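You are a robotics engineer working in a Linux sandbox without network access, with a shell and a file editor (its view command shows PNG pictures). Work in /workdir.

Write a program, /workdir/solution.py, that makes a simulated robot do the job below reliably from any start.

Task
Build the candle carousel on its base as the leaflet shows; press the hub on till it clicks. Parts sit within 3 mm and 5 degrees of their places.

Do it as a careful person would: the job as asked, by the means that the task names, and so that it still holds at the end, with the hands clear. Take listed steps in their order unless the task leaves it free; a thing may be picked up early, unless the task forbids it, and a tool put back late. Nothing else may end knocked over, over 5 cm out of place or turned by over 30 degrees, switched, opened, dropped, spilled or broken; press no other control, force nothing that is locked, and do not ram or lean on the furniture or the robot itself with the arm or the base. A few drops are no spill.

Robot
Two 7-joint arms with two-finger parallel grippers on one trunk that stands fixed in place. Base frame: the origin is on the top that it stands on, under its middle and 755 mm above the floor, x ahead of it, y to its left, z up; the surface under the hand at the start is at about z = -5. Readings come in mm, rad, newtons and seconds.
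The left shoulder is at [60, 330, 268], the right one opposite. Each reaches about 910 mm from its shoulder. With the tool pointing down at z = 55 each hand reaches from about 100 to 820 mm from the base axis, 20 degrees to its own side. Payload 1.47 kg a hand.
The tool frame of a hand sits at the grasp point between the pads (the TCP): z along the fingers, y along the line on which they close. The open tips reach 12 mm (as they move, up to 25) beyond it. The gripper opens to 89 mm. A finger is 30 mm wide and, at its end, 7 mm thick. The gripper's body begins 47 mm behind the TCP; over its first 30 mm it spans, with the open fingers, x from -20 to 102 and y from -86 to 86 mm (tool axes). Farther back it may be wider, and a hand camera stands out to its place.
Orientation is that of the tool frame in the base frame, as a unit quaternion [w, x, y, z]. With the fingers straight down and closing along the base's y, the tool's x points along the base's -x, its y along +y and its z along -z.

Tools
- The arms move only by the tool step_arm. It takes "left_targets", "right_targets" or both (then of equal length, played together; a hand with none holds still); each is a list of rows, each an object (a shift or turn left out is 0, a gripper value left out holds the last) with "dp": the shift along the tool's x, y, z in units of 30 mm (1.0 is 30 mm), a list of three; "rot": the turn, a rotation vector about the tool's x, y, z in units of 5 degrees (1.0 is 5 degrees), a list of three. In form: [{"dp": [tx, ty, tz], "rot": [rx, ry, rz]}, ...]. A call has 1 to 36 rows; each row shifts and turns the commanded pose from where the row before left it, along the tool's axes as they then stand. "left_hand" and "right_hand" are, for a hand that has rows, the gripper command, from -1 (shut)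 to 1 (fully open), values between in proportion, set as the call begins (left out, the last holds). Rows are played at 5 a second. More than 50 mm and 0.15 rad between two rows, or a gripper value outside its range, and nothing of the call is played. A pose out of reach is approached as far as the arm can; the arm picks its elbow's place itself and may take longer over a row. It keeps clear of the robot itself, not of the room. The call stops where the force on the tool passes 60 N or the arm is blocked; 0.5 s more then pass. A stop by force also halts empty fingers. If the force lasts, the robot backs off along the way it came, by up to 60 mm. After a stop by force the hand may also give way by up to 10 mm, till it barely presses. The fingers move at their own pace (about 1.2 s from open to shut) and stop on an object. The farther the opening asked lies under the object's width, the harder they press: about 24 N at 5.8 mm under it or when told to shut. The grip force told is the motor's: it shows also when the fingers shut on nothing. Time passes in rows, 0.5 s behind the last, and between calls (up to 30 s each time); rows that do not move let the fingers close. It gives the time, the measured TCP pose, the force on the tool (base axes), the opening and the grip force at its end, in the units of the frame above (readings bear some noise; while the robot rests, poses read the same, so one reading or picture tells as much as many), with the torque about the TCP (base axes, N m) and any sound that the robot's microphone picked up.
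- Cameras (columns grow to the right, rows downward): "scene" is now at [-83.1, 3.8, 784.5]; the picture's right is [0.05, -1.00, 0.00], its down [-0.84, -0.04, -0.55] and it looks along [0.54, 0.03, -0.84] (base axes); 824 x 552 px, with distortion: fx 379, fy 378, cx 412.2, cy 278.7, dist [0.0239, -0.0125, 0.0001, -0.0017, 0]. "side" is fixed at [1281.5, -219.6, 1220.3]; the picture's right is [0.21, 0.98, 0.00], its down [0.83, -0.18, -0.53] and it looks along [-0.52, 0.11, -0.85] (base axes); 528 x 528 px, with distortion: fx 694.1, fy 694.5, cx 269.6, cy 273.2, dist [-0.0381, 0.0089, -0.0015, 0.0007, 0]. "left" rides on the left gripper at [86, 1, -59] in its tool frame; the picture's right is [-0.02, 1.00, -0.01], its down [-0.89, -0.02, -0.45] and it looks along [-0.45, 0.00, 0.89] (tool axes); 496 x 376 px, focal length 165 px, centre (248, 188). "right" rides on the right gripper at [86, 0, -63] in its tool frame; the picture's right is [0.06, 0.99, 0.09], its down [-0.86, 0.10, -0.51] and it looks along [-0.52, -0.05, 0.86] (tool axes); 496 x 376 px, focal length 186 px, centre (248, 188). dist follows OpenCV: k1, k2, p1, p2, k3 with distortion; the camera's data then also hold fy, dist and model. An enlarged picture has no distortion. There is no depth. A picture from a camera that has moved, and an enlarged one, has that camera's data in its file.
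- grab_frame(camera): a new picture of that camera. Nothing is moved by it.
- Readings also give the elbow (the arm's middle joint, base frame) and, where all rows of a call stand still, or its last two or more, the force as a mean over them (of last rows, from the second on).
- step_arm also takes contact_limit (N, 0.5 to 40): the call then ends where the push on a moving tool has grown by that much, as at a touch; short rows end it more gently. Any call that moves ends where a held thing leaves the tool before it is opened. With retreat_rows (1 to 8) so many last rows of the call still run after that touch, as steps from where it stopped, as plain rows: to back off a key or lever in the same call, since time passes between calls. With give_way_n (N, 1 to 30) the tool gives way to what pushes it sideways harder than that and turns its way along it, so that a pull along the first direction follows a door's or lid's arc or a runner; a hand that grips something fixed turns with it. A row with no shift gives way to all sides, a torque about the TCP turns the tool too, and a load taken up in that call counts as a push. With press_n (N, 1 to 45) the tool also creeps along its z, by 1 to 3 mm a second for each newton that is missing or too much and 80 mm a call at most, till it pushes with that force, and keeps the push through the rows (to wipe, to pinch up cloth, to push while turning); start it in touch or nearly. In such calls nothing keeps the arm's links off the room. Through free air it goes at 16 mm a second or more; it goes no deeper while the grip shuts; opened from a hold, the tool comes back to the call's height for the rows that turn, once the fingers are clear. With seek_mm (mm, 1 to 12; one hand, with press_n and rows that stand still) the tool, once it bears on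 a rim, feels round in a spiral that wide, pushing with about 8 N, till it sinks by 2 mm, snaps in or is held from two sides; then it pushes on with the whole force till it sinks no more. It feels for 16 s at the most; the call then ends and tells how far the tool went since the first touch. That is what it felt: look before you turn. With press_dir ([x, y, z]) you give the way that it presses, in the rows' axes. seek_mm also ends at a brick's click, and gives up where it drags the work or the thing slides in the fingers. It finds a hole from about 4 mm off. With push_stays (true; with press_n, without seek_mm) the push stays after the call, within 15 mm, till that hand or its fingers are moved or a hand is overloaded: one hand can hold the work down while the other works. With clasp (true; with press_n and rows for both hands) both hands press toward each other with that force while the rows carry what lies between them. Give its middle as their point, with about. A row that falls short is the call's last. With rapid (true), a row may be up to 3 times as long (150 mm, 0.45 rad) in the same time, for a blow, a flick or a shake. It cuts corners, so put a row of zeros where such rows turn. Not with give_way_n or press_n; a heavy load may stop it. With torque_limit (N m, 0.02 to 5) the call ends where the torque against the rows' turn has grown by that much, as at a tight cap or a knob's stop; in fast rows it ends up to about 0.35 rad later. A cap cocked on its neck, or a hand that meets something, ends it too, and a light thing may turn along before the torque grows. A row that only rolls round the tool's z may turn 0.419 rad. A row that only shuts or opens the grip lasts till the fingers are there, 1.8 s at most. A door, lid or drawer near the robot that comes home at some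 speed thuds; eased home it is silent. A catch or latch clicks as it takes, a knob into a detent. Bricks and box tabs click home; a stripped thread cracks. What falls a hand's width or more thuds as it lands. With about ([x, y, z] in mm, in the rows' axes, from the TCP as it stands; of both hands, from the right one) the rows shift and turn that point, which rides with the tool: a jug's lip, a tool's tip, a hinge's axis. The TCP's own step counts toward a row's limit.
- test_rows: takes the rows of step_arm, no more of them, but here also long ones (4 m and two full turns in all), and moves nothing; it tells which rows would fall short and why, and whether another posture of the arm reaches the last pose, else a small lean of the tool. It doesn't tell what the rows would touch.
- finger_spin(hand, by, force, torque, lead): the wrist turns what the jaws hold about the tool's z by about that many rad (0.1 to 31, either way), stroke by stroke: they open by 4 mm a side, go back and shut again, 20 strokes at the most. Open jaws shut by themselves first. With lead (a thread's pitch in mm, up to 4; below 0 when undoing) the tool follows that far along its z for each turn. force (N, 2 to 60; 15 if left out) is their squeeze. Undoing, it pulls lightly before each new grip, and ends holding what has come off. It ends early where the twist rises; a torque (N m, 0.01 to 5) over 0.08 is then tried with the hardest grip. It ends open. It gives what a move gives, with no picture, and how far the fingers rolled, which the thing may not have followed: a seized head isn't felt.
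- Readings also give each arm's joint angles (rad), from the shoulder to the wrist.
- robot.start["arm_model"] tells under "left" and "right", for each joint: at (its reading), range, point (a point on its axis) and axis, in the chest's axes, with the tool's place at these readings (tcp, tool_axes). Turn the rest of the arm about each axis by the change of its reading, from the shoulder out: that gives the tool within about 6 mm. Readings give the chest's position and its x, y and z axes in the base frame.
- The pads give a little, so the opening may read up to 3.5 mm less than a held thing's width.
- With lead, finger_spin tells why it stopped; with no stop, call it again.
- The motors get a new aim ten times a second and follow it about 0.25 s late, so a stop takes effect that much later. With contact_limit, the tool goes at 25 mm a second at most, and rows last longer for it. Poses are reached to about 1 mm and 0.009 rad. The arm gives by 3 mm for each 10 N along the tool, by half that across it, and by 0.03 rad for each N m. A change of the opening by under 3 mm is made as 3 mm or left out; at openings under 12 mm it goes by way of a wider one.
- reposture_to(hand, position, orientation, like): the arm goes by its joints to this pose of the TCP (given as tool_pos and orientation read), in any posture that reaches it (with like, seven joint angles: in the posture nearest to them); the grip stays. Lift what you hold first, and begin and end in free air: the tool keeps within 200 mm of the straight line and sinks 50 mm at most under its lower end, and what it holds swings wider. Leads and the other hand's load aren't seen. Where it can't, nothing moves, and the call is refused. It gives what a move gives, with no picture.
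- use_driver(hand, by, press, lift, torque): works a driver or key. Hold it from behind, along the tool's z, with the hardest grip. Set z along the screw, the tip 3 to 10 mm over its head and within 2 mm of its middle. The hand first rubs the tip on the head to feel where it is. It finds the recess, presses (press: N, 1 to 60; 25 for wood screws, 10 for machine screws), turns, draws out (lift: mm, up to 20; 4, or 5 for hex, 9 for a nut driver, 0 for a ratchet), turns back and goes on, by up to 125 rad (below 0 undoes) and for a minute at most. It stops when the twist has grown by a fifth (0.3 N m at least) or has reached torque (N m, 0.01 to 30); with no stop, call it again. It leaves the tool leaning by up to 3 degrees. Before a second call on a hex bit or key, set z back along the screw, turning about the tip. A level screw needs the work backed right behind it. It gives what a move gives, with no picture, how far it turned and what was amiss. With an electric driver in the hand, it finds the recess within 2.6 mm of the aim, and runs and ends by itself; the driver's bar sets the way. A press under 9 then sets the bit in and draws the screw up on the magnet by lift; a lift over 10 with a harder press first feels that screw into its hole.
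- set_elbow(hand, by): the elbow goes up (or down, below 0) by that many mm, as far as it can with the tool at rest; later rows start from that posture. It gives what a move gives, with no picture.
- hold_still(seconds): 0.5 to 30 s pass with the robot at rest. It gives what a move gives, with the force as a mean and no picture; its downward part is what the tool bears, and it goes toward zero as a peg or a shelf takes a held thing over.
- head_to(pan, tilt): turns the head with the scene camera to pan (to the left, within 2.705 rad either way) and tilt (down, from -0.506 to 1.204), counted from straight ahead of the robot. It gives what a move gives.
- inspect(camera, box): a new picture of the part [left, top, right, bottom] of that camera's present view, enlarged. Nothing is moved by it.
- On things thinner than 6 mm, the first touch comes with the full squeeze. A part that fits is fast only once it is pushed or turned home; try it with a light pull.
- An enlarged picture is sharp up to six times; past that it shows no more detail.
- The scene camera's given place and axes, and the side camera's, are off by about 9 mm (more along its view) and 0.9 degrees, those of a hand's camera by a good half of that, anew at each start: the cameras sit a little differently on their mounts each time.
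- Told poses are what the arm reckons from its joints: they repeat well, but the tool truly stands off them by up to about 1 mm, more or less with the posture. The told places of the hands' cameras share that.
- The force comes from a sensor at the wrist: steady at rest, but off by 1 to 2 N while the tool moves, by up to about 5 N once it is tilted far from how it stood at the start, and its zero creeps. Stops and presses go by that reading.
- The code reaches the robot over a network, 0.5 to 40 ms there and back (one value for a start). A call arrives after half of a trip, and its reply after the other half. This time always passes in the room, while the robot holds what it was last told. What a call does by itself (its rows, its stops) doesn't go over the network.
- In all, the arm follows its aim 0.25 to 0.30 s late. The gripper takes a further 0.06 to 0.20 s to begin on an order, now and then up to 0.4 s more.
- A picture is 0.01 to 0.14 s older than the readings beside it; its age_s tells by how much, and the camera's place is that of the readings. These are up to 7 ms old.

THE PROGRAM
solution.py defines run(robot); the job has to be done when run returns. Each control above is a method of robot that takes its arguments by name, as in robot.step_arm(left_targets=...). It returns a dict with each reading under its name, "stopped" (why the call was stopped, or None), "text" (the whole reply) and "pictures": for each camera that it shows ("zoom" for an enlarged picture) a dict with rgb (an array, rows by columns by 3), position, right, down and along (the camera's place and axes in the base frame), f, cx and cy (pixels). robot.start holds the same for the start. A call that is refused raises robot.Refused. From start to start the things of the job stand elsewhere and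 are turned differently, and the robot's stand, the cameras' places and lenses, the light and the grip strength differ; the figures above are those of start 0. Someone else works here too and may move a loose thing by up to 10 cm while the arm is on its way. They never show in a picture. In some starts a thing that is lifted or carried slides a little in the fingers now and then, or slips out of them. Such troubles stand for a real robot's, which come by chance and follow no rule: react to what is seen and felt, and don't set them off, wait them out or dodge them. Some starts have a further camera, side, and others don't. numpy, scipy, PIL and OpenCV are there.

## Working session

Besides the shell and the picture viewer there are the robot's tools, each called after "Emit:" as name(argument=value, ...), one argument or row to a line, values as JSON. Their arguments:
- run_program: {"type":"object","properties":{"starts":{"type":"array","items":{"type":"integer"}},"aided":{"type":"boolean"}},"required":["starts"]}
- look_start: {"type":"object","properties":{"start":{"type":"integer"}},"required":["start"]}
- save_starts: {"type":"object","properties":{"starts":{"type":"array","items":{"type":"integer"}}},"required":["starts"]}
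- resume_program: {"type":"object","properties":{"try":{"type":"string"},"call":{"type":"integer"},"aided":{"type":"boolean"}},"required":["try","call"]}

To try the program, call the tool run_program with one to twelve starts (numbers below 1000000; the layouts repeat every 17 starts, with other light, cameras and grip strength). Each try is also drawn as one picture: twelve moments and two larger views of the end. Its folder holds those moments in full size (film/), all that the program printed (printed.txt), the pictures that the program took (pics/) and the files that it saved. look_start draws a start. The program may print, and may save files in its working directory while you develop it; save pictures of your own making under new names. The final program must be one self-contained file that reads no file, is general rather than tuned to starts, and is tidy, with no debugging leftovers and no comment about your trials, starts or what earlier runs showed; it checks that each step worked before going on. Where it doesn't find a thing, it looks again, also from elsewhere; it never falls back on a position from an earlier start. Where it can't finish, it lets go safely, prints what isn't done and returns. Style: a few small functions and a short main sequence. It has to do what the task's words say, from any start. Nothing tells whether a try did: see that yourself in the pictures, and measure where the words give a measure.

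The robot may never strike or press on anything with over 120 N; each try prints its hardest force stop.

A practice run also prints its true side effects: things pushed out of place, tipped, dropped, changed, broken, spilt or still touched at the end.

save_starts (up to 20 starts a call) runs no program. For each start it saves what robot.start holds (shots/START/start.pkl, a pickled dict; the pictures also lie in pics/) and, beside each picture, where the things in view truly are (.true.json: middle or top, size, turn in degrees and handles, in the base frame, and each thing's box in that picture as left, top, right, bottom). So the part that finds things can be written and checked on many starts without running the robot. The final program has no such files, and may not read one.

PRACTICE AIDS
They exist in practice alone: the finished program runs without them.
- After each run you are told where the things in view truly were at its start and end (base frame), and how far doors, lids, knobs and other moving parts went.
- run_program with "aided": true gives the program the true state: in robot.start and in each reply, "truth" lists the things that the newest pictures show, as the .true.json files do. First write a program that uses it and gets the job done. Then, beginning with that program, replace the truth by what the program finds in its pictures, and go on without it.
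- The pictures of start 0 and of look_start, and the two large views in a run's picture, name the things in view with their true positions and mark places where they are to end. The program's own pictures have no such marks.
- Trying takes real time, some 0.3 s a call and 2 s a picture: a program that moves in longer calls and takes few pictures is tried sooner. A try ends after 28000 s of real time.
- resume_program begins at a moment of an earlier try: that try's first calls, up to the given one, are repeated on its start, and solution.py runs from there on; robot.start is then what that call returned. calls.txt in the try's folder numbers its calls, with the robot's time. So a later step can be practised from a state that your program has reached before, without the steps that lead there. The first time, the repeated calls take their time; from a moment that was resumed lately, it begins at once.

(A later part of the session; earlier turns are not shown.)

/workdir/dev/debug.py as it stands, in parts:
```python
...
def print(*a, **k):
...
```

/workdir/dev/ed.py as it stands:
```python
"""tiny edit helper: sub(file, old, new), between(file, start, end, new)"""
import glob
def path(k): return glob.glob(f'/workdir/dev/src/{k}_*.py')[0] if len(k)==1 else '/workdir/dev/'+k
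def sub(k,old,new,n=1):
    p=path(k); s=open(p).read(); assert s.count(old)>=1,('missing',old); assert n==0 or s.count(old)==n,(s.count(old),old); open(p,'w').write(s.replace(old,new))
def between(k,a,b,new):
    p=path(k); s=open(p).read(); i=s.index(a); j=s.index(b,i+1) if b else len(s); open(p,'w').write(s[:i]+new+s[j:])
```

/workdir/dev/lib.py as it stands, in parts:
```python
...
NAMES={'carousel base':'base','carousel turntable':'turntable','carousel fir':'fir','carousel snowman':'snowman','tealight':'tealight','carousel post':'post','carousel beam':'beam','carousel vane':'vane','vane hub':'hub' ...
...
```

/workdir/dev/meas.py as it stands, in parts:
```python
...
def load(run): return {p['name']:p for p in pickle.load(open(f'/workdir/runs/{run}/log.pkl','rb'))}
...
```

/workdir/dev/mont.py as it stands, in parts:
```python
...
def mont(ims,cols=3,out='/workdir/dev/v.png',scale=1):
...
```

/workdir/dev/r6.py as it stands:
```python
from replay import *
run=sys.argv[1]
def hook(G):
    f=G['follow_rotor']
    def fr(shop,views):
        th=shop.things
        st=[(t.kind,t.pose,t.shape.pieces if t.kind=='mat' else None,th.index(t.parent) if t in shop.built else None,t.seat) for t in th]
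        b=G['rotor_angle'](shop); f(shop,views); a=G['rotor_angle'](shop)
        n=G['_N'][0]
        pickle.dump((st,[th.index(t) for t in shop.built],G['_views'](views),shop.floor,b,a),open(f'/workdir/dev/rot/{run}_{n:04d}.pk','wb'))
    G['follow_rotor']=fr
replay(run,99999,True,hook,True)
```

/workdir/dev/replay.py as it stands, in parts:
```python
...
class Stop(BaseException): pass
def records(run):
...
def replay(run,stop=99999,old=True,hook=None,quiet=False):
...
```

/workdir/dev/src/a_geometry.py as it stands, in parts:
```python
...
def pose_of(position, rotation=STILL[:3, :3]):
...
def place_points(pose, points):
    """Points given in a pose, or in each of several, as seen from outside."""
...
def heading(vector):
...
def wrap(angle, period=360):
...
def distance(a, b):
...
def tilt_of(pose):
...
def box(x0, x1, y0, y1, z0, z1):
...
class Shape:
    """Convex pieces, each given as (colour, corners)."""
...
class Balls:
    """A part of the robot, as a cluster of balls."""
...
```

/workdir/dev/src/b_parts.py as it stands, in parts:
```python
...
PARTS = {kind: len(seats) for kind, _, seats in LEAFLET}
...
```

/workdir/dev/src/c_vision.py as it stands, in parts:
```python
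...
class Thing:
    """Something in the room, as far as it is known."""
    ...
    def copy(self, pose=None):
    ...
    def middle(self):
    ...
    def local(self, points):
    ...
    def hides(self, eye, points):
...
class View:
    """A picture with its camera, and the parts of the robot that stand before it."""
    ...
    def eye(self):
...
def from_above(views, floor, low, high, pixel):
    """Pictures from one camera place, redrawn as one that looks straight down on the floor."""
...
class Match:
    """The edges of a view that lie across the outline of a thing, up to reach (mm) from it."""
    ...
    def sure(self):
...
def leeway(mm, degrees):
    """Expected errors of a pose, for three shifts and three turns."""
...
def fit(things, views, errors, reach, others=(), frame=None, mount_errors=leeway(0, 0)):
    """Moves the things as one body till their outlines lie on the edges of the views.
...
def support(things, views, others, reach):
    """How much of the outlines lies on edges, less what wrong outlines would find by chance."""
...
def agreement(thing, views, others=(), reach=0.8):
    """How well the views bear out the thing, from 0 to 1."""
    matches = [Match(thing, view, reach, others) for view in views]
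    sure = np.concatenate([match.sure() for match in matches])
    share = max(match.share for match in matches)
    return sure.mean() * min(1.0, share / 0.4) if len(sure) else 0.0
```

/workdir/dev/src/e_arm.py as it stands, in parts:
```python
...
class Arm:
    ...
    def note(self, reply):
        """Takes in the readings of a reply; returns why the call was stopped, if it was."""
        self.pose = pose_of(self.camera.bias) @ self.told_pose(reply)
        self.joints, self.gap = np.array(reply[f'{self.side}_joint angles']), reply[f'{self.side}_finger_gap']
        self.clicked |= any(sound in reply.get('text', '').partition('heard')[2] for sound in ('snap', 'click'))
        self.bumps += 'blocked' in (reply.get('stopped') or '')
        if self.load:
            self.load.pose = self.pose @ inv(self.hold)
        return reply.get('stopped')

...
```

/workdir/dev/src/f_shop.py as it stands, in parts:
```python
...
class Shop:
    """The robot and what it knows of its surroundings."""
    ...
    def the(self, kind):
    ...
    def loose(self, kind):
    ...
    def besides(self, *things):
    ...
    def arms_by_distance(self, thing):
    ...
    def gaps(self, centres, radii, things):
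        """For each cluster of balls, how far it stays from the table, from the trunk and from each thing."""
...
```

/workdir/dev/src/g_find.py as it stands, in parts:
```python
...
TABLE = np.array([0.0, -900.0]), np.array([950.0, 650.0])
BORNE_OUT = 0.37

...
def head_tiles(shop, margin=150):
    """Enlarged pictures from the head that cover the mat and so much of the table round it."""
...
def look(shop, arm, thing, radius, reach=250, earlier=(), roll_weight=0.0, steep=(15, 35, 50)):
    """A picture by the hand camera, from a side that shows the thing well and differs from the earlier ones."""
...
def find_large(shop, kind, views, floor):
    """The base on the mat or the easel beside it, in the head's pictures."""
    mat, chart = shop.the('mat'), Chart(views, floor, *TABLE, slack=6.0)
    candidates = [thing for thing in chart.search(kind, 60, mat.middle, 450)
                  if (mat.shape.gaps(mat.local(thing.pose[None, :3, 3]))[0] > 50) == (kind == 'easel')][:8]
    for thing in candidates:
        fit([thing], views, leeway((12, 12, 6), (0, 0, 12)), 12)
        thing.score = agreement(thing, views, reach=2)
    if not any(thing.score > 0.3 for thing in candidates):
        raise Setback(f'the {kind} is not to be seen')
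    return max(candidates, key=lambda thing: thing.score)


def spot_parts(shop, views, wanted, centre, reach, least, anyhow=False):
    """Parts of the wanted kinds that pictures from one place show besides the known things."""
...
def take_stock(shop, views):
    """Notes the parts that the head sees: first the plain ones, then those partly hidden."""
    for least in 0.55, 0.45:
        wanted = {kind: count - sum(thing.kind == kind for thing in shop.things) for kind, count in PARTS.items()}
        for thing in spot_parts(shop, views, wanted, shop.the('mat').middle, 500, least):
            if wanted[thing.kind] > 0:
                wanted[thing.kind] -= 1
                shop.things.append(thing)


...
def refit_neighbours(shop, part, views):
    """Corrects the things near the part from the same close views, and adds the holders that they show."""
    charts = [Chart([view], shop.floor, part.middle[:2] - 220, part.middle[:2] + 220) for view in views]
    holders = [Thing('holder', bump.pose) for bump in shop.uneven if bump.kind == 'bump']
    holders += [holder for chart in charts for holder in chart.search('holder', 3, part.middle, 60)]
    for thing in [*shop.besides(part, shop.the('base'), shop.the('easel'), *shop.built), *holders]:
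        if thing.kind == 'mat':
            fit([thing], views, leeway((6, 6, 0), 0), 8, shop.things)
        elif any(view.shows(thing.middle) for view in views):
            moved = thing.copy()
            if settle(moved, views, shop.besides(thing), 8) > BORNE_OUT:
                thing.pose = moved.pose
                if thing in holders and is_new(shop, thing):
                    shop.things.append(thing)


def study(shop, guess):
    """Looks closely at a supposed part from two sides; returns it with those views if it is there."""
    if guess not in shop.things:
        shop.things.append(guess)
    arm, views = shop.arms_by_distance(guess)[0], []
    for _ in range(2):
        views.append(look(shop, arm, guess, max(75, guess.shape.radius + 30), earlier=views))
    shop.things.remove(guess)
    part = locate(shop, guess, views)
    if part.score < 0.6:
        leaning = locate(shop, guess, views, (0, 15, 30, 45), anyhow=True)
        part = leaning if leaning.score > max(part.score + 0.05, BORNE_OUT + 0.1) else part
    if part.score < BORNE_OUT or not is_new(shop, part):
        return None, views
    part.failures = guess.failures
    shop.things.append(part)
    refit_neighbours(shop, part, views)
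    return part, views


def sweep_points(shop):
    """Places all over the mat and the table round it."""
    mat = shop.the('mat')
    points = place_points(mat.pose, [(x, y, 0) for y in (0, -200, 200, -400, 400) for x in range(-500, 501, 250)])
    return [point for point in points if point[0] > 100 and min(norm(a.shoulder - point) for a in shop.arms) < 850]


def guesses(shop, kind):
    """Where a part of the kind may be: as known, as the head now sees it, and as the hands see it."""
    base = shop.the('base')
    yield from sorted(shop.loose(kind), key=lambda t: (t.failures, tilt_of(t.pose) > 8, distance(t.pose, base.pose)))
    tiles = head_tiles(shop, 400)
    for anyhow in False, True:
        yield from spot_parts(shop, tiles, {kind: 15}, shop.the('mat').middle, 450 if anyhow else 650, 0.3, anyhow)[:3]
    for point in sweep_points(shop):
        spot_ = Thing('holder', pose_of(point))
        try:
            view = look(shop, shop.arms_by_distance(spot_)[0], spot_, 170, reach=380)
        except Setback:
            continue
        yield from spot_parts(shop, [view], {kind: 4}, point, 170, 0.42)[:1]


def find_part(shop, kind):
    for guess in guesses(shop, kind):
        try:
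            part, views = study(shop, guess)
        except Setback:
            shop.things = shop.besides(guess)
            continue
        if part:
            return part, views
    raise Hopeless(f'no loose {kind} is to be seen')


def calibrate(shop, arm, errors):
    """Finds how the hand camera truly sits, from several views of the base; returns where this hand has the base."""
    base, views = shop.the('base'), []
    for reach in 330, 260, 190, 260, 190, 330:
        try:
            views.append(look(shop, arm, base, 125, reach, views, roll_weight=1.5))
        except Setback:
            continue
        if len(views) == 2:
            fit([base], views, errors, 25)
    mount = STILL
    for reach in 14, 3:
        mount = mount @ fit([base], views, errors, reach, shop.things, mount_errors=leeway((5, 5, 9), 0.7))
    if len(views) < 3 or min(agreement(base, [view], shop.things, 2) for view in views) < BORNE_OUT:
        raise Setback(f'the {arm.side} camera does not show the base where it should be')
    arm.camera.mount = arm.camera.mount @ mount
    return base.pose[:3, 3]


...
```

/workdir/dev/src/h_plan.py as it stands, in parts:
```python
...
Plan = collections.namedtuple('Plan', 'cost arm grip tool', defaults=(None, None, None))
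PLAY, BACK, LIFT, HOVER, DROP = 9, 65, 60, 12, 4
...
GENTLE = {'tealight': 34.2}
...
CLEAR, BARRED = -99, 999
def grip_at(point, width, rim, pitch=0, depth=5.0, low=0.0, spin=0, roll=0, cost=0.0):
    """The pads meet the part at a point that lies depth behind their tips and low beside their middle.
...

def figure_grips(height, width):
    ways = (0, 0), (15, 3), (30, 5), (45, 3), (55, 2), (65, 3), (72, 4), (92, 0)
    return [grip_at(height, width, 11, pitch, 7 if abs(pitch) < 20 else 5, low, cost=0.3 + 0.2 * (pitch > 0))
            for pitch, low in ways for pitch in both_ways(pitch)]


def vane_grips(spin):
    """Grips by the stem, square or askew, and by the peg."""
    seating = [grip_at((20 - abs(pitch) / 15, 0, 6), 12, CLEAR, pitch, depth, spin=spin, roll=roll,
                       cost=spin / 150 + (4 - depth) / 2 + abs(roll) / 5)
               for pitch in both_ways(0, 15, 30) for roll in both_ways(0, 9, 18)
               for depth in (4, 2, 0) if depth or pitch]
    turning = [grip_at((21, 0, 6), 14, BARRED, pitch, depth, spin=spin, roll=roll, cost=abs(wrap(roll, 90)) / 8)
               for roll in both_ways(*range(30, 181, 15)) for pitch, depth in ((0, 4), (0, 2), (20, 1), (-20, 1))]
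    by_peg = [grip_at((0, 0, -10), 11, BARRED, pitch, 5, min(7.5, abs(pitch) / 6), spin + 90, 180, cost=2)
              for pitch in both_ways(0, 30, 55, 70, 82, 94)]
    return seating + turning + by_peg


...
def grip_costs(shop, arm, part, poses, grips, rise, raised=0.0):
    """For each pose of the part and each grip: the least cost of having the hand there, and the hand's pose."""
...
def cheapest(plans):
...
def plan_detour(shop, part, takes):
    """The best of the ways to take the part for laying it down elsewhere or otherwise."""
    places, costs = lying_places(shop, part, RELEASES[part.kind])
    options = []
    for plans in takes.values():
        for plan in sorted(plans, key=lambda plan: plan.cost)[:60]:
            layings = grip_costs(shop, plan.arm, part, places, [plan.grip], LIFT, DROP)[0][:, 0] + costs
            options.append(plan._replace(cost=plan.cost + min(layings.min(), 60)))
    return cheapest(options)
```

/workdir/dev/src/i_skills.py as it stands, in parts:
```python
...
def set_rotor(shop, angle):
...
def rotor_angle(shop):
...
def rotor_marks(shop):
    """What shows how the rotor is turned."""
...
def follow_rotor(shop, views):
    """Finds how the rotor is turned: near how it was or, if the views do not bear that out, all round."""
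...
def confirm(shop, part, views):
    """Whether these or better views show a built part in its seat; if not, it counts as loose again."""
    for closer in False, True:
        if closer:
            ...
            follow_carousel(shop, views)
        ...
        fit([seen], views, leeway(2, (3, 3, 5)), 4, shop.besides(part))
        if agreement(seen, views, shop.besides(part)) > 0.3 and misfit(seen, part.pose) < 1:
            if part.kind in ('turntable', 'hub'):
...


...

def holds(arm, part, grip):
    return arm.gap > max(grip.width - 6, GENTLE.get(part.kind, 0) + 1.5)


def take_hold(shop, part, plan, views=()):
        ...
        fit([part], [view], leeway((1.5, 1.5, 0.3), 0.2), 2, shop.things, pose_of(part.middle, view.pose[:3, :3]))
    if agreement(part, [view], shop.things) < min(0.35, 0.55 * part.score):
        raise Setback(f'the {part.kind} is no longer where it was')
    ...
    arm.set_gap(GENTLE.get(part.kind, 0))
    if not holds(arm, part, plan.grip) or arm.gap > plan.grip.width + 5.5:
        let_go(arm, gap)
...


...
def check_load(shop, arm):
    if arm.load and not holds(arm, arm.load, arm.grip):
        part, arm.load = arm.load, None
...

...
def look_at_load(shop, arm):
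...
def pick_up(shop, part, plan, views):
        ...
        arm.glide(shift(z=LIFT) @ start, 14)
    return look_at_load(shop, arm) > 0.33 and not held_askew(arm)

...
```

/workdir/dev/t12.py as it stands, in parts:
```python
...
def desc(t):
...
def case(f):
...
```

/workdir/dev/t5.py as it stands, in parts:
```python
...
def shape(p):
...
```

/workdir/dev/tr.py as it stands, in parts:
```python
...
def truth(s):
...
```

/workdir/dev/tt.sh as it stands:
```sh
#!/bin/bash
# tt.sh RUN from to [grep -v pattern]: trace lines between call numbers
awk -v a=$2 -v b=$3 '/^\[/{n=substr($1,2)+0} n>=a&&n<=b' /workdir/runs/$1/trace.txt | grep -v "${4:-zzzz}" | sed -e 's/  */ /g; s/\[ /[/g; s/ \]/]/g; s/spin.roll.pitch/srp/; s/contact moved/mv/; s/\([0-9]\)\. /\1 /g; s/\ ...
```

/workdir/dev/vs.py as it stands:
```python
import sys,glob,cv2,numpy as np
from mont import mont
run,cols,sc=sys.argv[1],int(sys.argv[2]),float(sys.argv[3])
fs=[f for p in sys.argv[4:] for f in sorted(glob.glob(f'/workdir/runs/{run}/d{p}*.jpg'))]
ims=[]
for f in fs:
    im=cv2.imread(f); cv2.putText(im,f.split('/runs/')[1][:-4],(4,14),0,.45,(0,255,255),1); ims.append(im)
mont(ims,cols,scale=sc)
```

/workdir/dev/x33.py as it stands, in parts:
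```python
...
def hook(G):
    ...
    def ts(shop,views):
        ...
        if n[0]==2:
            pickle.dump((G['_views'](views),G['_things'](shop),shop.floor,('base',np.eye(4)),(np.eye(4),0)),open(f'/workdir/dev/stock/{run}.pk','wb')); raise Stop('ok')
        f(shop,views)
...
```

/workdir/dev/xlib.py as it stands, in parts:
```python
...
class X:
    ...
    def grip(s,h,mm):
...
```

```bash
cd /workdir/dev; python - <<'E'
from ed import *
between('h','def figure_grips','def vane_grips','''def figure_grips(height, width):
    """Grips by the widest part: for seating the figure, and for getting it out from between other things."""
    ways = (0, 0), (15, 3), (30, 5), (45, 3), (55, 2), (65, 3), (72, 4), (92, 0)
    seating = [grip_at(height, width, 11, pitch, 7 if abs(pitch) < 20 else 5, low, cost=0.3 + 0.2 * (pitch > 0))
               for pitch, low in ways for pitch in both_ways(pitch)]
    freeing = [grip_at(height, width, BARRED, pitch, depth, low, cost=abs(low) / 5 + 4 - depth)
               for pitch in both_ways(70, 84, 100) for low in (-11, -8, -4, 4, 10) for depth in (4, -3)]
    return seating + freeing


''')
sub('i','''    return arm.gap > max(grip.width - 6, GENTLE.get(part.kind, 0) + 1.5)''','''    return arm.gap > grip.width - 6 and arm.squeeze > 2''')
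sub('i','def holds(arm, part, grip):','def holds(arm, grip):')
sub('i','holds(arm, part, plan.grip)','holds(arm, plan.grip)')
sub('i','holds(arm, arm.load, arm.grip)','holds(arm, arm.grip)')
sub('e','''        self.joints, self.gap = np.array(reply[f'{self.side}_joint angles']), reply[f'{self.side}_finger_gap']
''','''        self.joints = np.array(reply[f'{self.side}_joint angles'])
        self.gap, self.squeeze = reply[f'{self.side}_finger_gap'], reply[f'{self.side}_grasp_force']
''')
E
python t16.py 029_start30 239; python - <<'E'
from replay import records
import numpy as np
for run in ['029_start40','029_start27','029_start26','029_start37','029_start28']:
    st,log=records(run); n=0; ask={'left':1,'right':1}; seg=[]
    for name,k,r in log:
        if isinstance(r,tuple): continue
        n+=1
        for s in('left','right'):
            if s+'_hand' in k:
                if seg: print(f'{seg[0][0]}:{min(x[1] for x in seg):.0f}/{min(x[2] for x in seg):.0f}',end=' '); seg=[]
                ask[s]=k[s+'_hand']
            if (ask[s]<-.99 or abs(ask[s]+.231)<.01) and s+'_finger_gap' in r: seg.append((n,r[s+'_finger_gap'],r[s+'_grasp_force']))
    print()
E
```

```text
fir [482 -90 20.] [-93 84 180.] s0.52 ['turntable', 'snowman']
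   post [ 443 -146  73.] [-133  0  0.] s0.00 [-46.5  36.3 -26.9]
   holder [ 512 -157  15.] [81 0 0.] s0.00 [ 12.2 -33.5 -28.7]
   holder [523 -88 15.] [-9 0 -0.] s0.00 [  4.7 -41.4  40.7]
   holder [454 -77 15.] [-9 -0 -0.] s0.00 [ 4.1 28.1 48.6]
   holder [ 443 -146  16.] [81 -0 -0.] s0.00 [ 10.6  36.3 -20.6]
1.5620057582855225
9.7 right at[ 0.   0.  23.5] w28 srp[-0.  0. 70.] off[11.   0.  21.3] early1002 lean26
9.7 right at[ 0.   0.  23.5] w28 srp[ -0.   0. -70.] off[-11.    0.   21.3] early1002 lean26
9.8 left at[ 0.   0.  23.5] w28 srp[ -0.   0. -70.] off[-11.    0.   21.3] early1002 lean26
9.8 left at[ 0.   0.  23.5] w28 srp[-0.  0. 70.] off[11.   0.  21.3] early1002 lean26
10.0 right at[ 0.   0.  23.5] w28 srp[ -0.   0. -84.] off[-11.    0.   21.3] early1003 lean12
10.0 right at[ 0.   0.  23.5] w28 srp[-0.  0. 84.] off[11.   0.  21.3] early1003 lean12
10.1 left at[ 0.   0.  23.5] w28 srp[ -0.   0. -84.] off[-11.    0.   21.3] early1003 lean12
10.1 left at[ 0.   0.  23.5] w28 srp[-0.  0. 84.] off[11.   0.  21.3] early1003 lean12
10.2 right at[ 0.   0.  23.5] w28 srp[ -0.   0. -84.] off[-8.   0.  21.3] early1000 lean12
10.2 right at[ 0.   0.  23.5] w28 srp[-0.  0. 84.] off[ 8.   0.  21.3] early1000 lean12
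10.2 left at[ 0.   0.  23.5] w28 srp[ -0.   0. -84.] off[-8.   0.  21.3] early1000 lean12
10.2 left at[ 0.   0.  23.5] w28 srp[-0.  0. 84.] off[ 8.   0.  21.3] early1000 lean12
direct none
detour 16.9 right at[ 0.   0.  23.5] w28 srp[-0.  0. 70.] off[11.   0.  21.3] early1002 lean26 33.328938722610474
89:18/26 132:20/25 174:24/25 216:34/0 233:38/12 288:37/11 327:16/25 370:16/25 415:24/26 455:16/25 504:12/25 553:12/25 592:12/25 636:0/21 670:12/26 718:12/25 764:12/25 
88:18/21 133:20/21 182:24/22 221:37/7 264:36/6 282:36/4 322:16/21 365:16/21 412:24/22 453:17/21 494:12/21 541:12/21 591:12/21 631:12/21 679:12/22 933:12/21 
104:18/27 145:21/27 205:28/27 252:37/8 326:37/10 368:16/28 410:16/28 457:24/27 502:17/27 545:12/27 598:12/27 640:12/27 684:12/27 762:12/27 816:12/27 
91:18/27 142:14/27 175:20/27 323:21/27 381:24/27 431:37/7 475:38/8 517:16/27 560:16/28 606:24/28 649:17/27 693:12/27 740:12/27 785:12/28 830:12/27 875:12/27 947:12/27 981:17/28 
88:18/28 133:20/27 185:24/28 225:38/13 264:37/10 325:16/27 362:16/28 407:24/27 446:17/27 494:12/27 540:12/28 583:12/28 628:12/27 668:12/27 710:12/27 
```

```bash
cd /workdir/dev; ./tt.sh 029_start27 0 80 | cut -c1-200;  ./tt.sh 029_start27 700 935 'down\|confirm\|in hand'; python vs.py 029_start27 1 0.7 '00[5-9]*_stock'; ls rot | wc -l
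```

```text
[10] head [0 0 0] [0 0 0] tiles 4 stock post0.78 turn0.77 vane0.77 hub0.76 vane0.75 post0.75 beam0.74 vane0.73 teal0.70 vane0.70 snow0.65 teal0.65 vane0.63 fir0.53
[39] calibrated right [4.41 3.92 6.17] [0.1 -0.08 0.12] base [484.8 -83.3 38.5] ypr[28.6 -0 -0] s0.79
[64] calibrated left [-0.95 1.02 1.99] [-0.33 0.23 -0.3] base [486.1 -83.9 38.2] ypr[29 -0 0] s0.79
[67] head [-0.76 7.96 4.73] [-0.32 -1.39 -0.45] tiles 4 stock post0.83 turn0.81 vane0.80 beam0.79 vane0.79 hub0.77 post0.75 vane0.73 teal0.69 fir0.69 vane0.69 teal0.67 snow0.65 vane0.61
[76] study turntable [303.5 221.8 77.3] ypr[36.9 -0.7 -0.4] s0.81 -> turntable [307.1 222.5 78.3] ypr[-39.7 -0.1 0.3] s0.74 1.9s
[76] plan 4.5 right at[0 0 81] srp[90 -0 -0] early0.0 lean0 0.2s
[730] anyhow vane [190.4 -350.3 41.3] ypr[-36.7 -47.9 -3.3] s0.26
[730] study vane [136.8 -297.3 24.1] ypr[-91.3 -18 -80.9] s0.31 -> vane [154.3 -348.2 -1.8] ypr[-82.8 -9 -3.5] s0.41 11.1s
Setback: no grip suits the vane as it lies.
[750] anyhow vane [151.7 -378.3 32.4] ypr[91.7 15.7 43] s0.27
[750] study vane [154.3 -348.2 -1.8] ypr[-82.8 -9 -3.5] s0.41 -> None 13.2s
[752] REFUSED reposture_to it found no way there; nothing moved
[785] anyhow vane [190.2 -350.3 40.9] ypr[-37.4 -47.9 -2.9] s0.26
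[785] study vane [136.2 -297 24.1] ypr[-90.1 -17.4 -81.2] s0.32 -> vane [155.3 -350.8 -1.1] ypr[-81.6 -10.2 -3.6] s0.42 11.5s
Setback: no grip suits the vane as it lies.
[805] anyhow vane [154.4 -420.3 55.3] ypr[91.5 16.5 42.8] s0.28
[805] study vane [155.3 -350.8 -1.1] ypr[-81.6 -10.2 -3.6] s0.42 -> None 13.6s
[806] REFUSED reposture_to it found no way there; nothing moved
[839] anyhow vane [148.2 -361.9 34.3] ypr[90.3 21.1 42.5] s0.29
[839] study vane [136.1 -297 24.1] ypr[-89.9 -17.4 -81.2] s0.32 -> vane [154.8 -348.7 -1.5] ypr[-82.3 -9.4 -2.7] s0.42 12.1s
Setback: no grip suits the vane as it lies.
[859] anyhow vane [154.3 -416 54.8] ypr[91.8 17.2 43.1] s0.28
[859] study vane [154.8 -348.7 -1.5] ypr[-82.3 -9.4 -2.7] s0.42 -> None 14.0s
[861] REFUSED reposture_to it found no way there; nothing moved
[894] anyhow vane [183.5 -342.1 32.1] ypr[134.5 31.8 -62] s0.25
[894] study vane [141.9 -306.8 23.1] ypr[-86.9 -19.9 101.2] s0.33 -> None 11.3s
[906] anyhow vane [108.7 -413.8 79.3] ypr[67.4 30.9 12.2] s0.29
[906] study vane [143.7 -357.3 57] ypr[115.9 -33.3 26.7] s0.38 -> None 12.2s
[917] anyhow vane [289.1 -406.7 33.6] ypr[98.1 42.7 -17.7] s0.25
[917] study vane [314.2 -505.4 46.1] ypr[121 -16.2 -2.2] s0.37 -> None 12.0s
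[924] anyhow vane [421.7 -407.8 65.2] ypr[86 36.8 44.2] s0.27
[924] study vane [395.7 -330.1 56.7] ypr[122.9 -41.9 26.5] s0.35 -> vane [379.2 -400.6 7.4] ypr[34.6 10 -29.1] s0.39 11.4s
[924] plan 12.4 right at[19 0 6] srp[180 18 -15] early0.0 lean27 0.0s
[933] held vane [379.2 -401.2 7.6] ypr[34.4 8.8 -28.2] s0.39 gap 12.1 off [1.7 -1.3 1.9] q [-0.13 0.06 0.1 2.61 -0.57 0.79 -0.16]
0
```

View /workdir/dev/v.png

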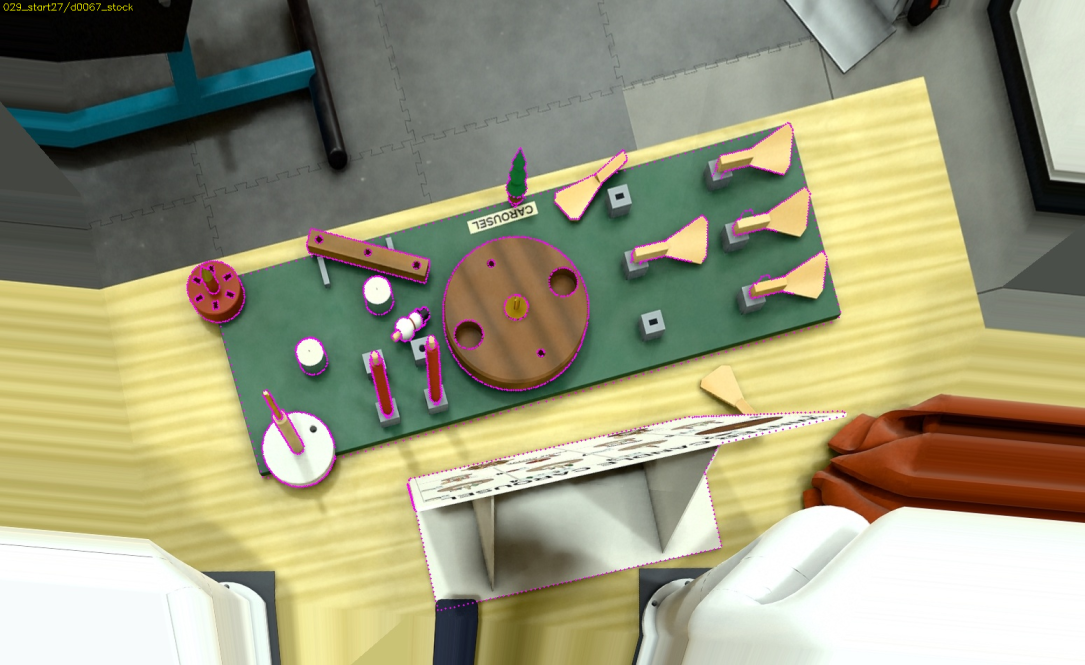

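```bash
cd /workdir/dev; cat /tmp/a.log /tmp/b.log; ls rot | wc -l; ls ../runs/*/case*.pk | wc -l; python vs.py 029_start27 1 1 0730_study 0924_study
```

```text
0
245
```

View /workdir/dev/v.png

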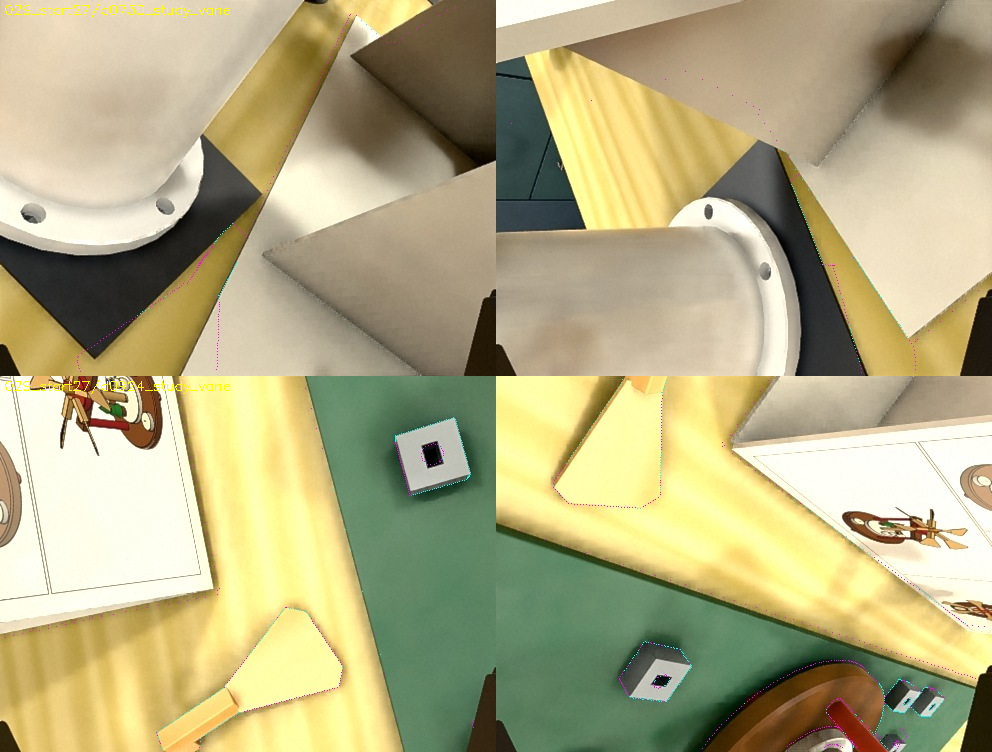

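```bash
ps aux | grep r6 | head; cat /tmp/a.log /tmp/b.log; ls /workdir/dev/rot | wc -l
```

```text
agent     4391  0.0  0.0   4320  2684 ?        S    10:08   0:00 grep r6
0
```

```bash
cd /workdir/dev; cat > t17.py <<'E'
from t12 import *
def stats(t,views,others):
    out=[]
    for reach in .8,:
        M=[Match(t,v,reach,others) for v in views]; s=np.concatenate([m.sure() for m in M])
        if not len(s): return [0,0,0,0]
        out+=[s.mean(),np.minimum(s/.3,1).mean(),np.minimum(s/.15,1).mean(),np.mean([m.share for m in M])]
    return np.array(out)
R=[]
for f in sorted(glob.glob('../runs/02[239]*/case*.pk')):
    shop,g,views,o=case(f)
    if o.score<.53: R.append((o.score,f[8:-3],desc(o),stats(o,views,shop.things)))
for r in sorted(R,key=lambda r:r[0]):
    if 'start30' not in r[1]: print(*r[1:])
E
python t17.py
```

```text
029_start27/case0917 vane [ 279 -414  7.] [111  8 -23.] s0.18 [0.18 0.38 0.44 0.68]
023_start23/case0702 vane [356 193 -1.] [ 89 -11 98.] s0.22 [0.22 0.45 0.55 0.82]
023_start23/case0726 vane [371 -45  2.] [-73  9 -35.] s0.23 [0.23 0.39 0.47 0.72]
029_start27/case0859 vane [ 149 -327  5.] [-75  3 -71.] s0.23 [0.23 0.4  0.47 0.78]
023_start23/case0717 vane [ 346 -179  -6.] [-161  4 -40.] s0.24 [0.24 0.39 0.48 0.94]
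029_start27/case0805 vane [ 150 -330  6.] [-76  3 -71.] s0.25 [0.25 0.4  0.47 0.81]
029_start27/case0750 vane [ 149 -330  6.] [-76  3 -71.] s0.25 [0.25 0.41 0.47 0.83]
029_start27/case0906 vane [ 155 -329  9.] [-89 -14 99.] s0.26 [0.26 0.39 0.43 0.75]
023_start14/case0714 vane [ 149 -322  15.] [-77  9 -75.] s0.26 [0.26 0.37 0.4  0.71]
023_start14/case0735 vane [ 318 -107  -3.] [-58  1 -31.] s0.28 [0.28 0.36 0.43 0.76]
023_start14/case0728 vane [ 338 -210  10.] [ 93 -16 95.] s0.31 [0.31 0.44 0.53 0.78]
029_start27/case0894 vane [ 120 -211  8.] [-95 10 -25.] s0.32 [0.32 0.43 0.49 0.73]
029_start26/case0313 tealight [467 491 21.] [-96 90  0.] s0.33 [0.33 0.44 0.5  1.  ]
029_start27/case0924 vane [ 379 -401  7.] [ 35 10 -29.] s0.39 [0.39 0.87 0.93 0.73]
029_start27/case0730 vane [ 154 -348  -2.] [-83 -9 -4.] s0.41 [0.41 0.56 0.63 0.62]
029_start27/case0785 vane [ 155 -351  -1.] [-82 -10 -4.] s0.42 [0.42 0.57 0.63 0.6 ]
029_start27/case0839 vane [ 155 -349  -2.] [-82 -9 -3.] s0.42 [0.42 0.57 0.63 0.61]
023_start23/case0692 vane [ 235 -315  4.] [-36 10 -28.] s0.43 [0.43 0.83 0.88 1.  ]
023_start23/case0711 vane [ 236 -315  5.] [-34 10 -32.] s0.44 [0.44 0.87 0.91 1.  ]
029_start40/case0706 vane [ 243 -315  6.] [-36 10 -33.] s0.44 [0.44 0.87 0.92 1.  ]
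023_start23/case0796 vane [ 236 -316  4.] [-35 10 -30.] s0.45 [0.45 0.81 0.87 1.  ]
029_start28/case0217 tealight [382 150 18.] [-65  2 -0.] s0.49 [0.49 0.79 0.87 1.  ]
023_start20/case0178 snowman [403 67 16.] [-179  84 180.] s0.49 [0.49 0.76 0.82 1.  ]
023_start16/case0386 tealight [578 134 16.] [41 2 0.] s0.50 [0.5  0.8  0.88 1.  ]
023_start20/case0226 snowman [403 67 16.] [-179  84 -180.] s0.50 [0.5  0.77 0.83 1.  ]
023_start20/case0290 snowman [403 67 16.] [-179  84 180.] s0.50 [0.5  0.77 0.84 1.  ]
023_start20/case0242 snowman [403 67 16.] [-179  84 180.] s0.51 [0.51 0.76 0.82 1.  ]
023_start20/case0210 snowman [403 67 15.] [-179  84 -180.] s0.51 [0.51 0.78 0.84 1.  ]
023_start20/case0194 snowman [403 67 16.] [-179  84 -180.] s0.51 [0.51 0.76 0.82 1.  ]
023_start20/case0274 snowman [403 67 16.] [-180  84 180.] s0.51 [0.51 0.77 0.83 1.  ]
029_start26/case0240 tealight [251 178 19.] [-57  2  0.] s0.51 [0.51 0.78 0.81 1.  ]
023_start20/case0162 snowman [403 67 16.] [-179  84 -180.] s0.52 [0.52 0.77 0.83 1.  ]
023_start20/case0146 snowman [403 67 16.] [-179  84 -180.] s0.52 [0.52 0.77 0.83 1.  ]
023_start19/case0565 vane [ 724 -214  22.] [127 -1 -18.] s0.52 [0.52 0.74 0.79 1.  ]
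029_start37/case0164 snowman [247 216 15.] [ 180  84 -180.] s0.52 [0.52 0.73 0.8  1.  ]
023_start20/case0258 snowman [403 67 16.] [-179  84 180.] s0.53 [0.53 0.77 0.84 1.  ]
029_start27/case0214 tealight [519 108 21.] [-44  2  0.] s0.53 [0.53 0.82 0.87 1.  ]
```

```bash
cd /workdir/dev; cat t13.py; ls stock; cat r4.py; ls rot | wc -l
```

```text
from t12 import *
ims=[]
for f in sorted(glob.glob('stock/*.pk')):
    shop,_,views,_=case(f); take_stock(shop,views); t=time.time(); B=find_bumps(shop,views)
    print(f,round(time.time()-t,1),sum(t.kind in PARTS for t in shop.things),len(B))
    m=shop.the('mat').middle; v=from_above(views,shop.floor,m[:2]-(200,520),m[:2]+(230,520),1.7); im=v.rgb[:,:,::-1].copy()
    for t in B: cv2.circle(im,v.project(t.pose[:3,3]).round().astype(int).tolist(),12,(255,0,255),1)
    ims.append(cv2.resize(np.rot90(im),(612,253)))
cv2.imwrite('v.png',np.hstack([np.vstack(ims[:4]),np.vstack(ims[4:])]))
023_start12.pk
023_start13.pk
023_start14.pk
023_start16.pk
023_start19.pk
023_start20.pk
023_start23.pk
023_start25.pk
from replay import *
import sys
run=sys.argv[1]
def hook(G):
    f=G['locate']
    def sp(shop,guess,views):
        d=([(v.rgb,v.pose,v.focal,v.centre,[(b.centres,b.radii) for b in v.blockers]) for v in views],[(t.kind,t.pose,t.shape.pieces if t.kind=='mat' else None) for t in shop.things],shop.floor,(guess.kind,guess.pose))
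        r=f(shop,guess,views); pickle.dump((*d,(r[0].pose,r[0].score)),open(f'/tmp/st/{run}_{G["_N"][0]:04d}.pk','wb')); return r
    G['locate']=sp
G=replay(run,int(sys.argv[2]),True,hook,True)
4
```

```bash
cd /workdir/dev; python - <<'E'
from ed import *
sub('c','''    """How well the views bear out the thing, from 0 to 1."""
''','''    """How well the views bear out the thing, from 0 to 1. Faint edges all round outweigh a few strong ones."""
''')
sub('c','''    return sure.mean() * min(1.0, share / 0.4) if len(sure) else 0.0''','''    return np.mean([sure, np.minimum(sure / 0.3, 1)]) * min(1.0, share / 0.4) if len(sure) else 0.0''')
sub('g','BORNE_OUT = 0.37','BORNE_OUT = 0.54')
sub('g','thing.score > 0.3 for','thing.score > 0.38 for')
sub('g','for least in 0.55, 0.45:','for least in 0.67, 0.57:')
sub('g','''    if part.score < 0.6:
''','''    if part.score < 0.72:
''')
sub('g','max(part.score + 0.05, BORNE_OUT + 0.1)','max(part.score, BORNE_OUT) + 0.05')
sub('g','for view in views) < BORNE_OUT:','for view in views) < 0.45:')
sub('g','shop.besides(thing), 8) > BORNE_OUT:','shop.besides(thing), 8) > 0.48:')
between('g','def sweep_points','def find_part','''def sweep_points(shop):
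    """Places all over the mat and the table round it; first those near the mat that are hidden from the head."""
    def promise(point):
        patch = point + box(-60, 60, -60, 60, 0, 0)
        hidden = np.any([thing.hides(shop.head.whole.eye, patch) for thing in shop.besides(mat)], 0)
        return hidden.mean() - mat.shape.gaps(mat.local(point[None]))[0] / 200

    mat = shop.the('mat')
    points = place_points(mat.pose, [(x, y, 0) for y in range(-400, 401, 200) for x in range(-500, 501, 200)])
    points = [point for point in points if point[0] > 100 and min(norm(a.shoulder - point) for a in shop.arms) < 850]
    return sorted(points, key=promise, reverse=True)


def guesses(shop, kind):
    """Where a part of the kind may be: as known, as the head now sees it, and as the hands see it."""
    base, mat = shop.the('base'), shop.the('mat')
    shop.things = shop.besides(*(part for part in shop.loose(kind) if part.failures > 1 and part.score < 0.6))
    yield from sorted(shop.loose(kind), key=lambda t: (t.failures, tilt_of(t.pose) > 8, distance(t.pose, base.pose)))
    tiles = head_tiles(shop, 400)
    for reach, anyhow in (650, False), (450, True):
        spotted = spot_parts(shop, tiles, {kind: 15}, mat.middle, reach, 0.4, anyhow)
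        yield from sorted(spotted, key=lambda t: mat.shape.gaps(mat.local(t.middle[None]))[0] / 2000 - t.score)[:2]
    for point in sweep_points(shop):
        place = Thing('holder', pose_of(point))
        try:
            view = look(shop, shop.arms_by_distance(place)[0], place, 170, reach=380)
        except Setback:
            continue
        yield from spot_parts(shop, [view], {kind: 4}, point, 170, 0.48)[:1]


''')
sub('i','< min(0.35, 0.55 * part.score):','< 0.42:')
sub('i','shop.besides(part)) > 0.3 and','shop.besides(part)) > 0.38 and')
sub('i','look_at_load(shop, arm) > 0.33','look_at_load(shop, arm) > 0.4')
between('h','''    options = []
    for plans in takes''',None,'''    best = Plan(np.inf)
    for plan in sorted(sum(takes.values(), []), key=lambda plan: plan.cost)[:120]:
        if plan.cost + min(costs) < best.cost:
            layings = grip_costs(shop, plan.arm, part, places, [plan.grip], LIFT, DROP)[0][:, 0] + costs
            best = cheapest([best, plan._replace(cost=plan.cost + min(layings.min(), 60))])
    return best
''')
E
cat > r7.py <<'E'
from replay import *
run=sys.argv[1]
def hook(G):
    f=G['take_stock']
    def ts(shop,views):
        if shop.wary==0:
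            pickle.dump((G['_views'](views),G['_things'](shop),shop.floor,('vane',np.eye(4)),(np.eye(4),0)),open(f'/workdir/dev/stock/{run}.pk','wb')); raise Stop('done')
        f(shop,views)
    G['take_stock']=ts
replay(run,99999,True,hook,True)
E
sleep 500; ls rot | wc -l; cat /tmp/a.log /tmp/b.log
```

```text
140
```

```bash
cd /workdir/dev; python - <<'E'
from ed import *
sub('h','if plan.cost + min(costs) < best.cost:','if plan.cost + min(*costs, 60) < best.cost:')
E
sleep 420; ls rot | wc -l; cat /tmp/a.log /tmp/b.log; pgrep -f r6.py
```

```text
196
4490
```

```bash
cd /workdir/dev; for r in 27 40 26 37 28 30; do python r7.py 029_start$r; done; ls rot | wc -l; pgrep -f r6.py; cat > t18.py <<'E'
from t12 import *
def rcase(f):
    st,bi,vs,floor,b,a=pickle.load(open(f,'rb'))
    shop=Shop.__new__(Shop); shop.floor=floor; shop.things=[Thing(k,p,s and Shape(*s)) for k,p,s,_,_ in st]
    for t,(_,_,_,pi,seat) in zip(shop.things,st): t.parent=None if pi is None else shop.things[pi]; t.seat=seat
    shop.built=[shop.things[i] for i in bi]
    return shop,[View(cv2.imdecode(x,1),p,f,ce,[Balls(*y) for y in bl]) for x,p,f,ce,bl in vs],b,a
if __name__=='__main__':
  last=''
  for f in sorted(glob.glob('rot/*.pk')):
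    shop,views,b,a=rcase(f)
    def ev(an):
        set_rotor(shop,an); M=[Match(t,v,.8,shop.things) for t in rotor_marks(shop) for v in views]; s=np.concatenate([m.sure() for m in M])
        return f'{(s-.3).sum():.0f}/{len(s)}'
    if abs(a-b)>1.5: print(f[8:-3],len(shop.built),f'{b:.1f} {ev(b)} -> {a:.1f} {ev(a)}')
E
python t18.py
```

```text
STOP done
STOP done
STOP done
STOP done
STOP done
STOP done
245
start26_0179 1 177.5 0/0 -> 163.1 -2/30
start26_0185 2 163.1 -81/344 -> 179.9 47/301
start26_0223 2 179.5 -26/258 -> 177.9 0/250
start26_0268 3 178.7 33/192 -> 177.0 34/197
start27_0111 1 -180.0 13/50 -> 179.4 13/50
start27_0155 1 179.9 0/0 -> 169.2 2/12
start27_0161 2 169.2 -88/392 -> -178.7 53/389
start28_0154 1 -179.6 0/0 -> 169.0 2/25
start28_0160 2 169.0 -79/388 -> -178.5 56/390
start28_0202 2 -179.5 32/189 -> 179.8 28/192
start28_0208 3 179.8 38/630 -> -179.5 111/638
start28_0276 4 -179.6 -15/122 -> -174.5 1/118
start28_0282 4 -174.5 4/125 -> -177.4 13/124
start28_0288 5 -177.4 -0/158 -> 179.8 -6/159
start28_0306 5 179.8 23/271 -> -179.3 27/250
start30_0135 1 -0.6 9/60 -> -3.3 19/60
start30_0141 1 -3.3 0/0 -> 8.3 2/13
start30_0147 2 8.3 -78/381 -> -3.1 51/381
start37_0188 1 0.3 0/0 -> -3.6 3/5
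start37_0198 1 -3.6 0/0 -> -9.2 2/3
start37_0202 1 -9.2 0/0 -> -19.7 2/6
start37_0242 1 -19.7 0/0 -> -0.7 5/8
start37_0246 1 -0.7 0/0 -> -13.5 -0/9
start37_0333 1 -13.5 -3/57 -> -1.0 24/60
start37_0353 1 -1.8 0/0 -> 8.1 2/11
start37_0359 2 8.1 -67/363 -> -2.8 41/369
start40_0144 1 1.4 7/60 -> -0.3 8/60
start40_0150 1 -0.3 0/0 -> 10.8 2/27
start40_0156 2 10.8 -73/391 -> -1.9 53/390
start40_0188 2 -1.9 15/202 -> 1.4 35/198
start40_0194 2 1.4 -22/225 -> -0.7 -1/247
start40_0257 4 -0.0 -21/129 -> -6.9 -11/133
start40_0267 4 -6.9 -52/245 -> 0.5 37/225
start40_0483 9 0.2 148/813 -> 2.0 287/818
```

```bash
cd /workdir/dev; python - <<'E'
from ed import *
between('i','def follow_rotor','def follow_carousel','''def follow_rotor(shop, views):
    """Finds how the rotor is turned. It counts as unturned unless the views plainly show otherwise."""
    @functools.cache
    def evidence(by, reach=2.5):
        set_rotor(shop, before + by)
        return support(rotor_marks(shop), views, shop.things, reach) - min(1.5 * abs(by), 8 + abs(by) / 60)

    before = rotor_angle(shop)
    rough = max(range(-18, 19, 6), key=evidence)
    if evidence(rough) < 6 * len(rotor_marks(shop)):
        rough = max(range(-180, 180, 6), key=evidence)
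    set_rotor(shop, before + rough)
    marks = rotor_marks(shop)
    fit(marks, views, leeway(0.2, (0.1, 0.1, 3)), 3, shop.things, marks[0].pose)
    fine = wrap(heading((inv(shop.the('base').pose) @ marks[0].pose)[:, 0]) - before)
    set_rotor(shop, before + max(0, fine, key=lambda by: evidence(by, 1.0)))


''')
E
cat > t19.py <<'E'
from t18 import *
for f in sorted(glob.glob('rot/*.pk')):
    shop,views,b,a=rcase(f)
    if len(shop.built)>5 and abs(wrap(a-b))<.7: continue
    follow_rotor(shop,views); c=rotor_angle(shop)
    if abs(wrap(a-c))>.5 or abs(wrap(b-c))>1.5: print(f[8:-3],len(shop.built),f'{b:.1f} old {a:.1f} new {c:.1f}')
E
python t19.py & 
cat > t20.py <<'E'
from t12 import *
for f in sorted(glob.glob('stock/*.pk')):
    shop,_,views,_=case(f); take_stock(shop,views); s=int(f.split('start')[1][:-3])%17
    T=[t for t in tr.truth(s) if t['name'] in NAMES]
    def err(t): return min([norm(np.array(x['centre'][:2])-t.middle[:2]) for x in T if NAMES[x['name']]==t.kind],default=999)
    print(f[6:-3],len(shop.things)-3,' '.join(f'{t.kind[:2]}{t.score*100:.0f}'+('!' if err(t)>25 else '') for t in shop.things[3:]))
    w={k:c-sum(t.kind==k for t in shop.things) for k,c in PARTS.items()}
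    for k in w:
        if w[k]: print('    ',[desc(t)+('!' if err(t)>25 else '') for t in spot_parts(shop,views,{k:15},shop.the('mat').middle,650,.35)[:3]])
E
python t20.py > /tmp/b.log; wait; cat /tmp/b.log
```

```text
start26_0179 1 177.5 old 163.1 new 177.5
start26_0185 2 163.1 old 179.9 new 179.9
start26_0223 2 179.5 old 177.9 new 177.9
start26_0268 3 178.7 old 177.0 new 177.0
start27_0111 1 -180.0 old 179.4 new -180.0
start27_0155 1 179.9 old 169.2 new 179.9
start27_0161 2 169.2 old -178.7 new -178.8
start28_0154 1 -179.6 old 169.0 new -179.6
start28_0160 2 169.0 old -178.5 new -178.5
start28_0196 2 -178.5 old -179.5 new -178.5
start28_0202 2 -179.5 old 179.8 new -179.5
start28_0276 4 -179.6 old -174.5 new -176.0
start28_0282 4 -174.5 old -177.4 new -177.4
start28_0288 5 -177.4 old 179.8 new -177.4
start30_0135 1 -0.6 old -3.3 new -3.3
start30_0141 1 -3.3 old 8.3 new -3.3
start30_0147 2 8.3 old -3.1 new -3.1
start37_0188 1 0.3 old -3.6 new 0.3
start37_0198 1 -3.6 old -9.2 new -3.6
start37_0202 1 -9.2 old -19.7 new -9.2
start37_0242 1 -19.7 old -0.7 new -19.7
start37_0246 1 -0.7 old -13.5 new -0.7
start37_0333 1 -13.5 old -1.0 new -1.0
start37_0353 1 -1.8 old 8.1 new -1.8
start37_0359 2 8.1 old -2.8 new -2.8
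start40_0144 1 1.4 old -0.3 new 1.4
start40_0150 1 -0.3 old 10.8 new -0.3
start40_0156 2 10.8 old -1.9 new -1.9
start40_0188 2 -1.9 old 1.4 new 1.4
start40_0194 2 1.4 old -0.7 new -0.7
start40_0251 3 -0.9 old -0.0 new -0.9
start40_0257 4 -0.0 old -6.9 new -6.9
start40_0267 4 -6.9 old 0.5 new 0.5
start40_0483 9 0.2 old 2.0 new 2.0
023_start12 15 po89 tu87 va86 be86 hu85 va84 va84 va82 po81 fi81 va77 sn74 te71 va69 te69
023_start13 15 hu88 po87 tu86 va85 po85 va84 va82 va82 be79 va78 va76 te75 sn71 te70 fi60
023_start14 14 va92 hu91 po89 po86 va85 tu85 va84 va83 be82 sn80 te76 te70 va69 va59
     ['fir [434 61 45.] [21 0 0.] s0.38', 'fir [453 -25 21.] [ 31 82 180.] s0.37!']
023_start16 14 hu91 tu88 po86 va84 po83 va83 be82 va82 te81 va80 va79 te76 va71 sn67
     ['fir [515 134 44.] [57 1 0.] s0.56']
023_start19 15 hu90 po89 po88 be85 va85 va85 va84 va82 tu82 sn79 va79 fi79 te77 va74 te72
023_start20 15 po93 hu90 va89 va86 va86 va86 be85 tu84 fi83 va80 va79 sn78 te74 po73 te72
023_start23 14 hu89 tu89 be88 po87 va86 po86 va85 va84 va82 sn76 te73 te71 va70 fi66
     ['vane [ 366 -273  21.] [-98 -10 -80.] s0.42!', 'vane [407 234 21.] [-102 -16 -83.] s0.39!', 'vane [392 61 21.] [-98 -11 -81.] s0.39!']
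023_start25 15 hu90 tu87 va87 va86 va85 va85 po84 va84 po82 be81 te79 te72 sn70 va67 fi64
029_start26 15 hu88 po88 va86 tu82 po81 va80 va79 va79 sn78 fi77 va74 te74 be73 va73 te72!
029_start27 14 po89 tu88 be88 hu88 va84 va84 po83 va81 te79 te79 fi79 va78 sn78 va73
     ['vane [ 137 -308  23.] [-85 -11 -79.] s0.41!', 'vane [ 328 -513  24.] [-83 -19 -85.] s0.41!', 'vane [ 446 -440  23.] [-78 -5 -76.] s0.39!']
029_start28 15 po89 hu89 po87 va86 be86 va85 va85 tu83 va83 va82 sn76 va76 te68 te67 fi67
029_start30 15 hu90 po87 po86 tu85 va84 va84 va83 va82 va80 va78 te78 sn77 te76 be72 fi60
029_start37 15 po92 hu91 va89 tu88 va85 va85 be83 fi83 sn82 va82 va78 te78 va78 te74 po71
029_start40 15 tu89 hu88 po87 be87 po87 va86 va85 va83 va81 te76 sn72 va72 te71 va68 fi64
```

```bash
cd /workdir/dev; cat > t21.py <<'E'
from t12 import *
ims=[]
for f,p in (('023_start14',(434,61,45)),('023_start16',(515,134,44)),('029_start26',(467,491,21)),('023_start23',(236,-315,4))):
    shop,_,views,_=case(f'stock/{f}.pk'); p=np.array(p,float)
    v=from_above(views,p[2],p[:2]-90,p[:2]+90,.5); ims.append(np.rot90(v.rgb[:,:,::-1]).copy())
    print(cv2.cvtColor(v.rgb[178:182,178:182].mean((0,1)).astype(np.float32)[None,None]/255,cv2.COLOR_RGB2HSV),cv2.cvtColor(v.rgb[128:132,178:182].mean((0,1)).astype(np.float32)[None,None]/255,cv2.COLOR_RGB2HSV))
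mont(ims,4,scale=.8)
E
python t21.py
```

```text
[[[359.43   0.8    0.68]]] [[[125.47   0.3    0.34]]]
[[[40.18  0.45  0.74]]] [[[127.34   0.33   0.32]]]
[[[157.43   0.1    0.25]]] [[[175.5    0.08   0.37]]]
[[[32.22  0.43  0.9 ]]] [[[38.56  0.45  0.64]]]
```

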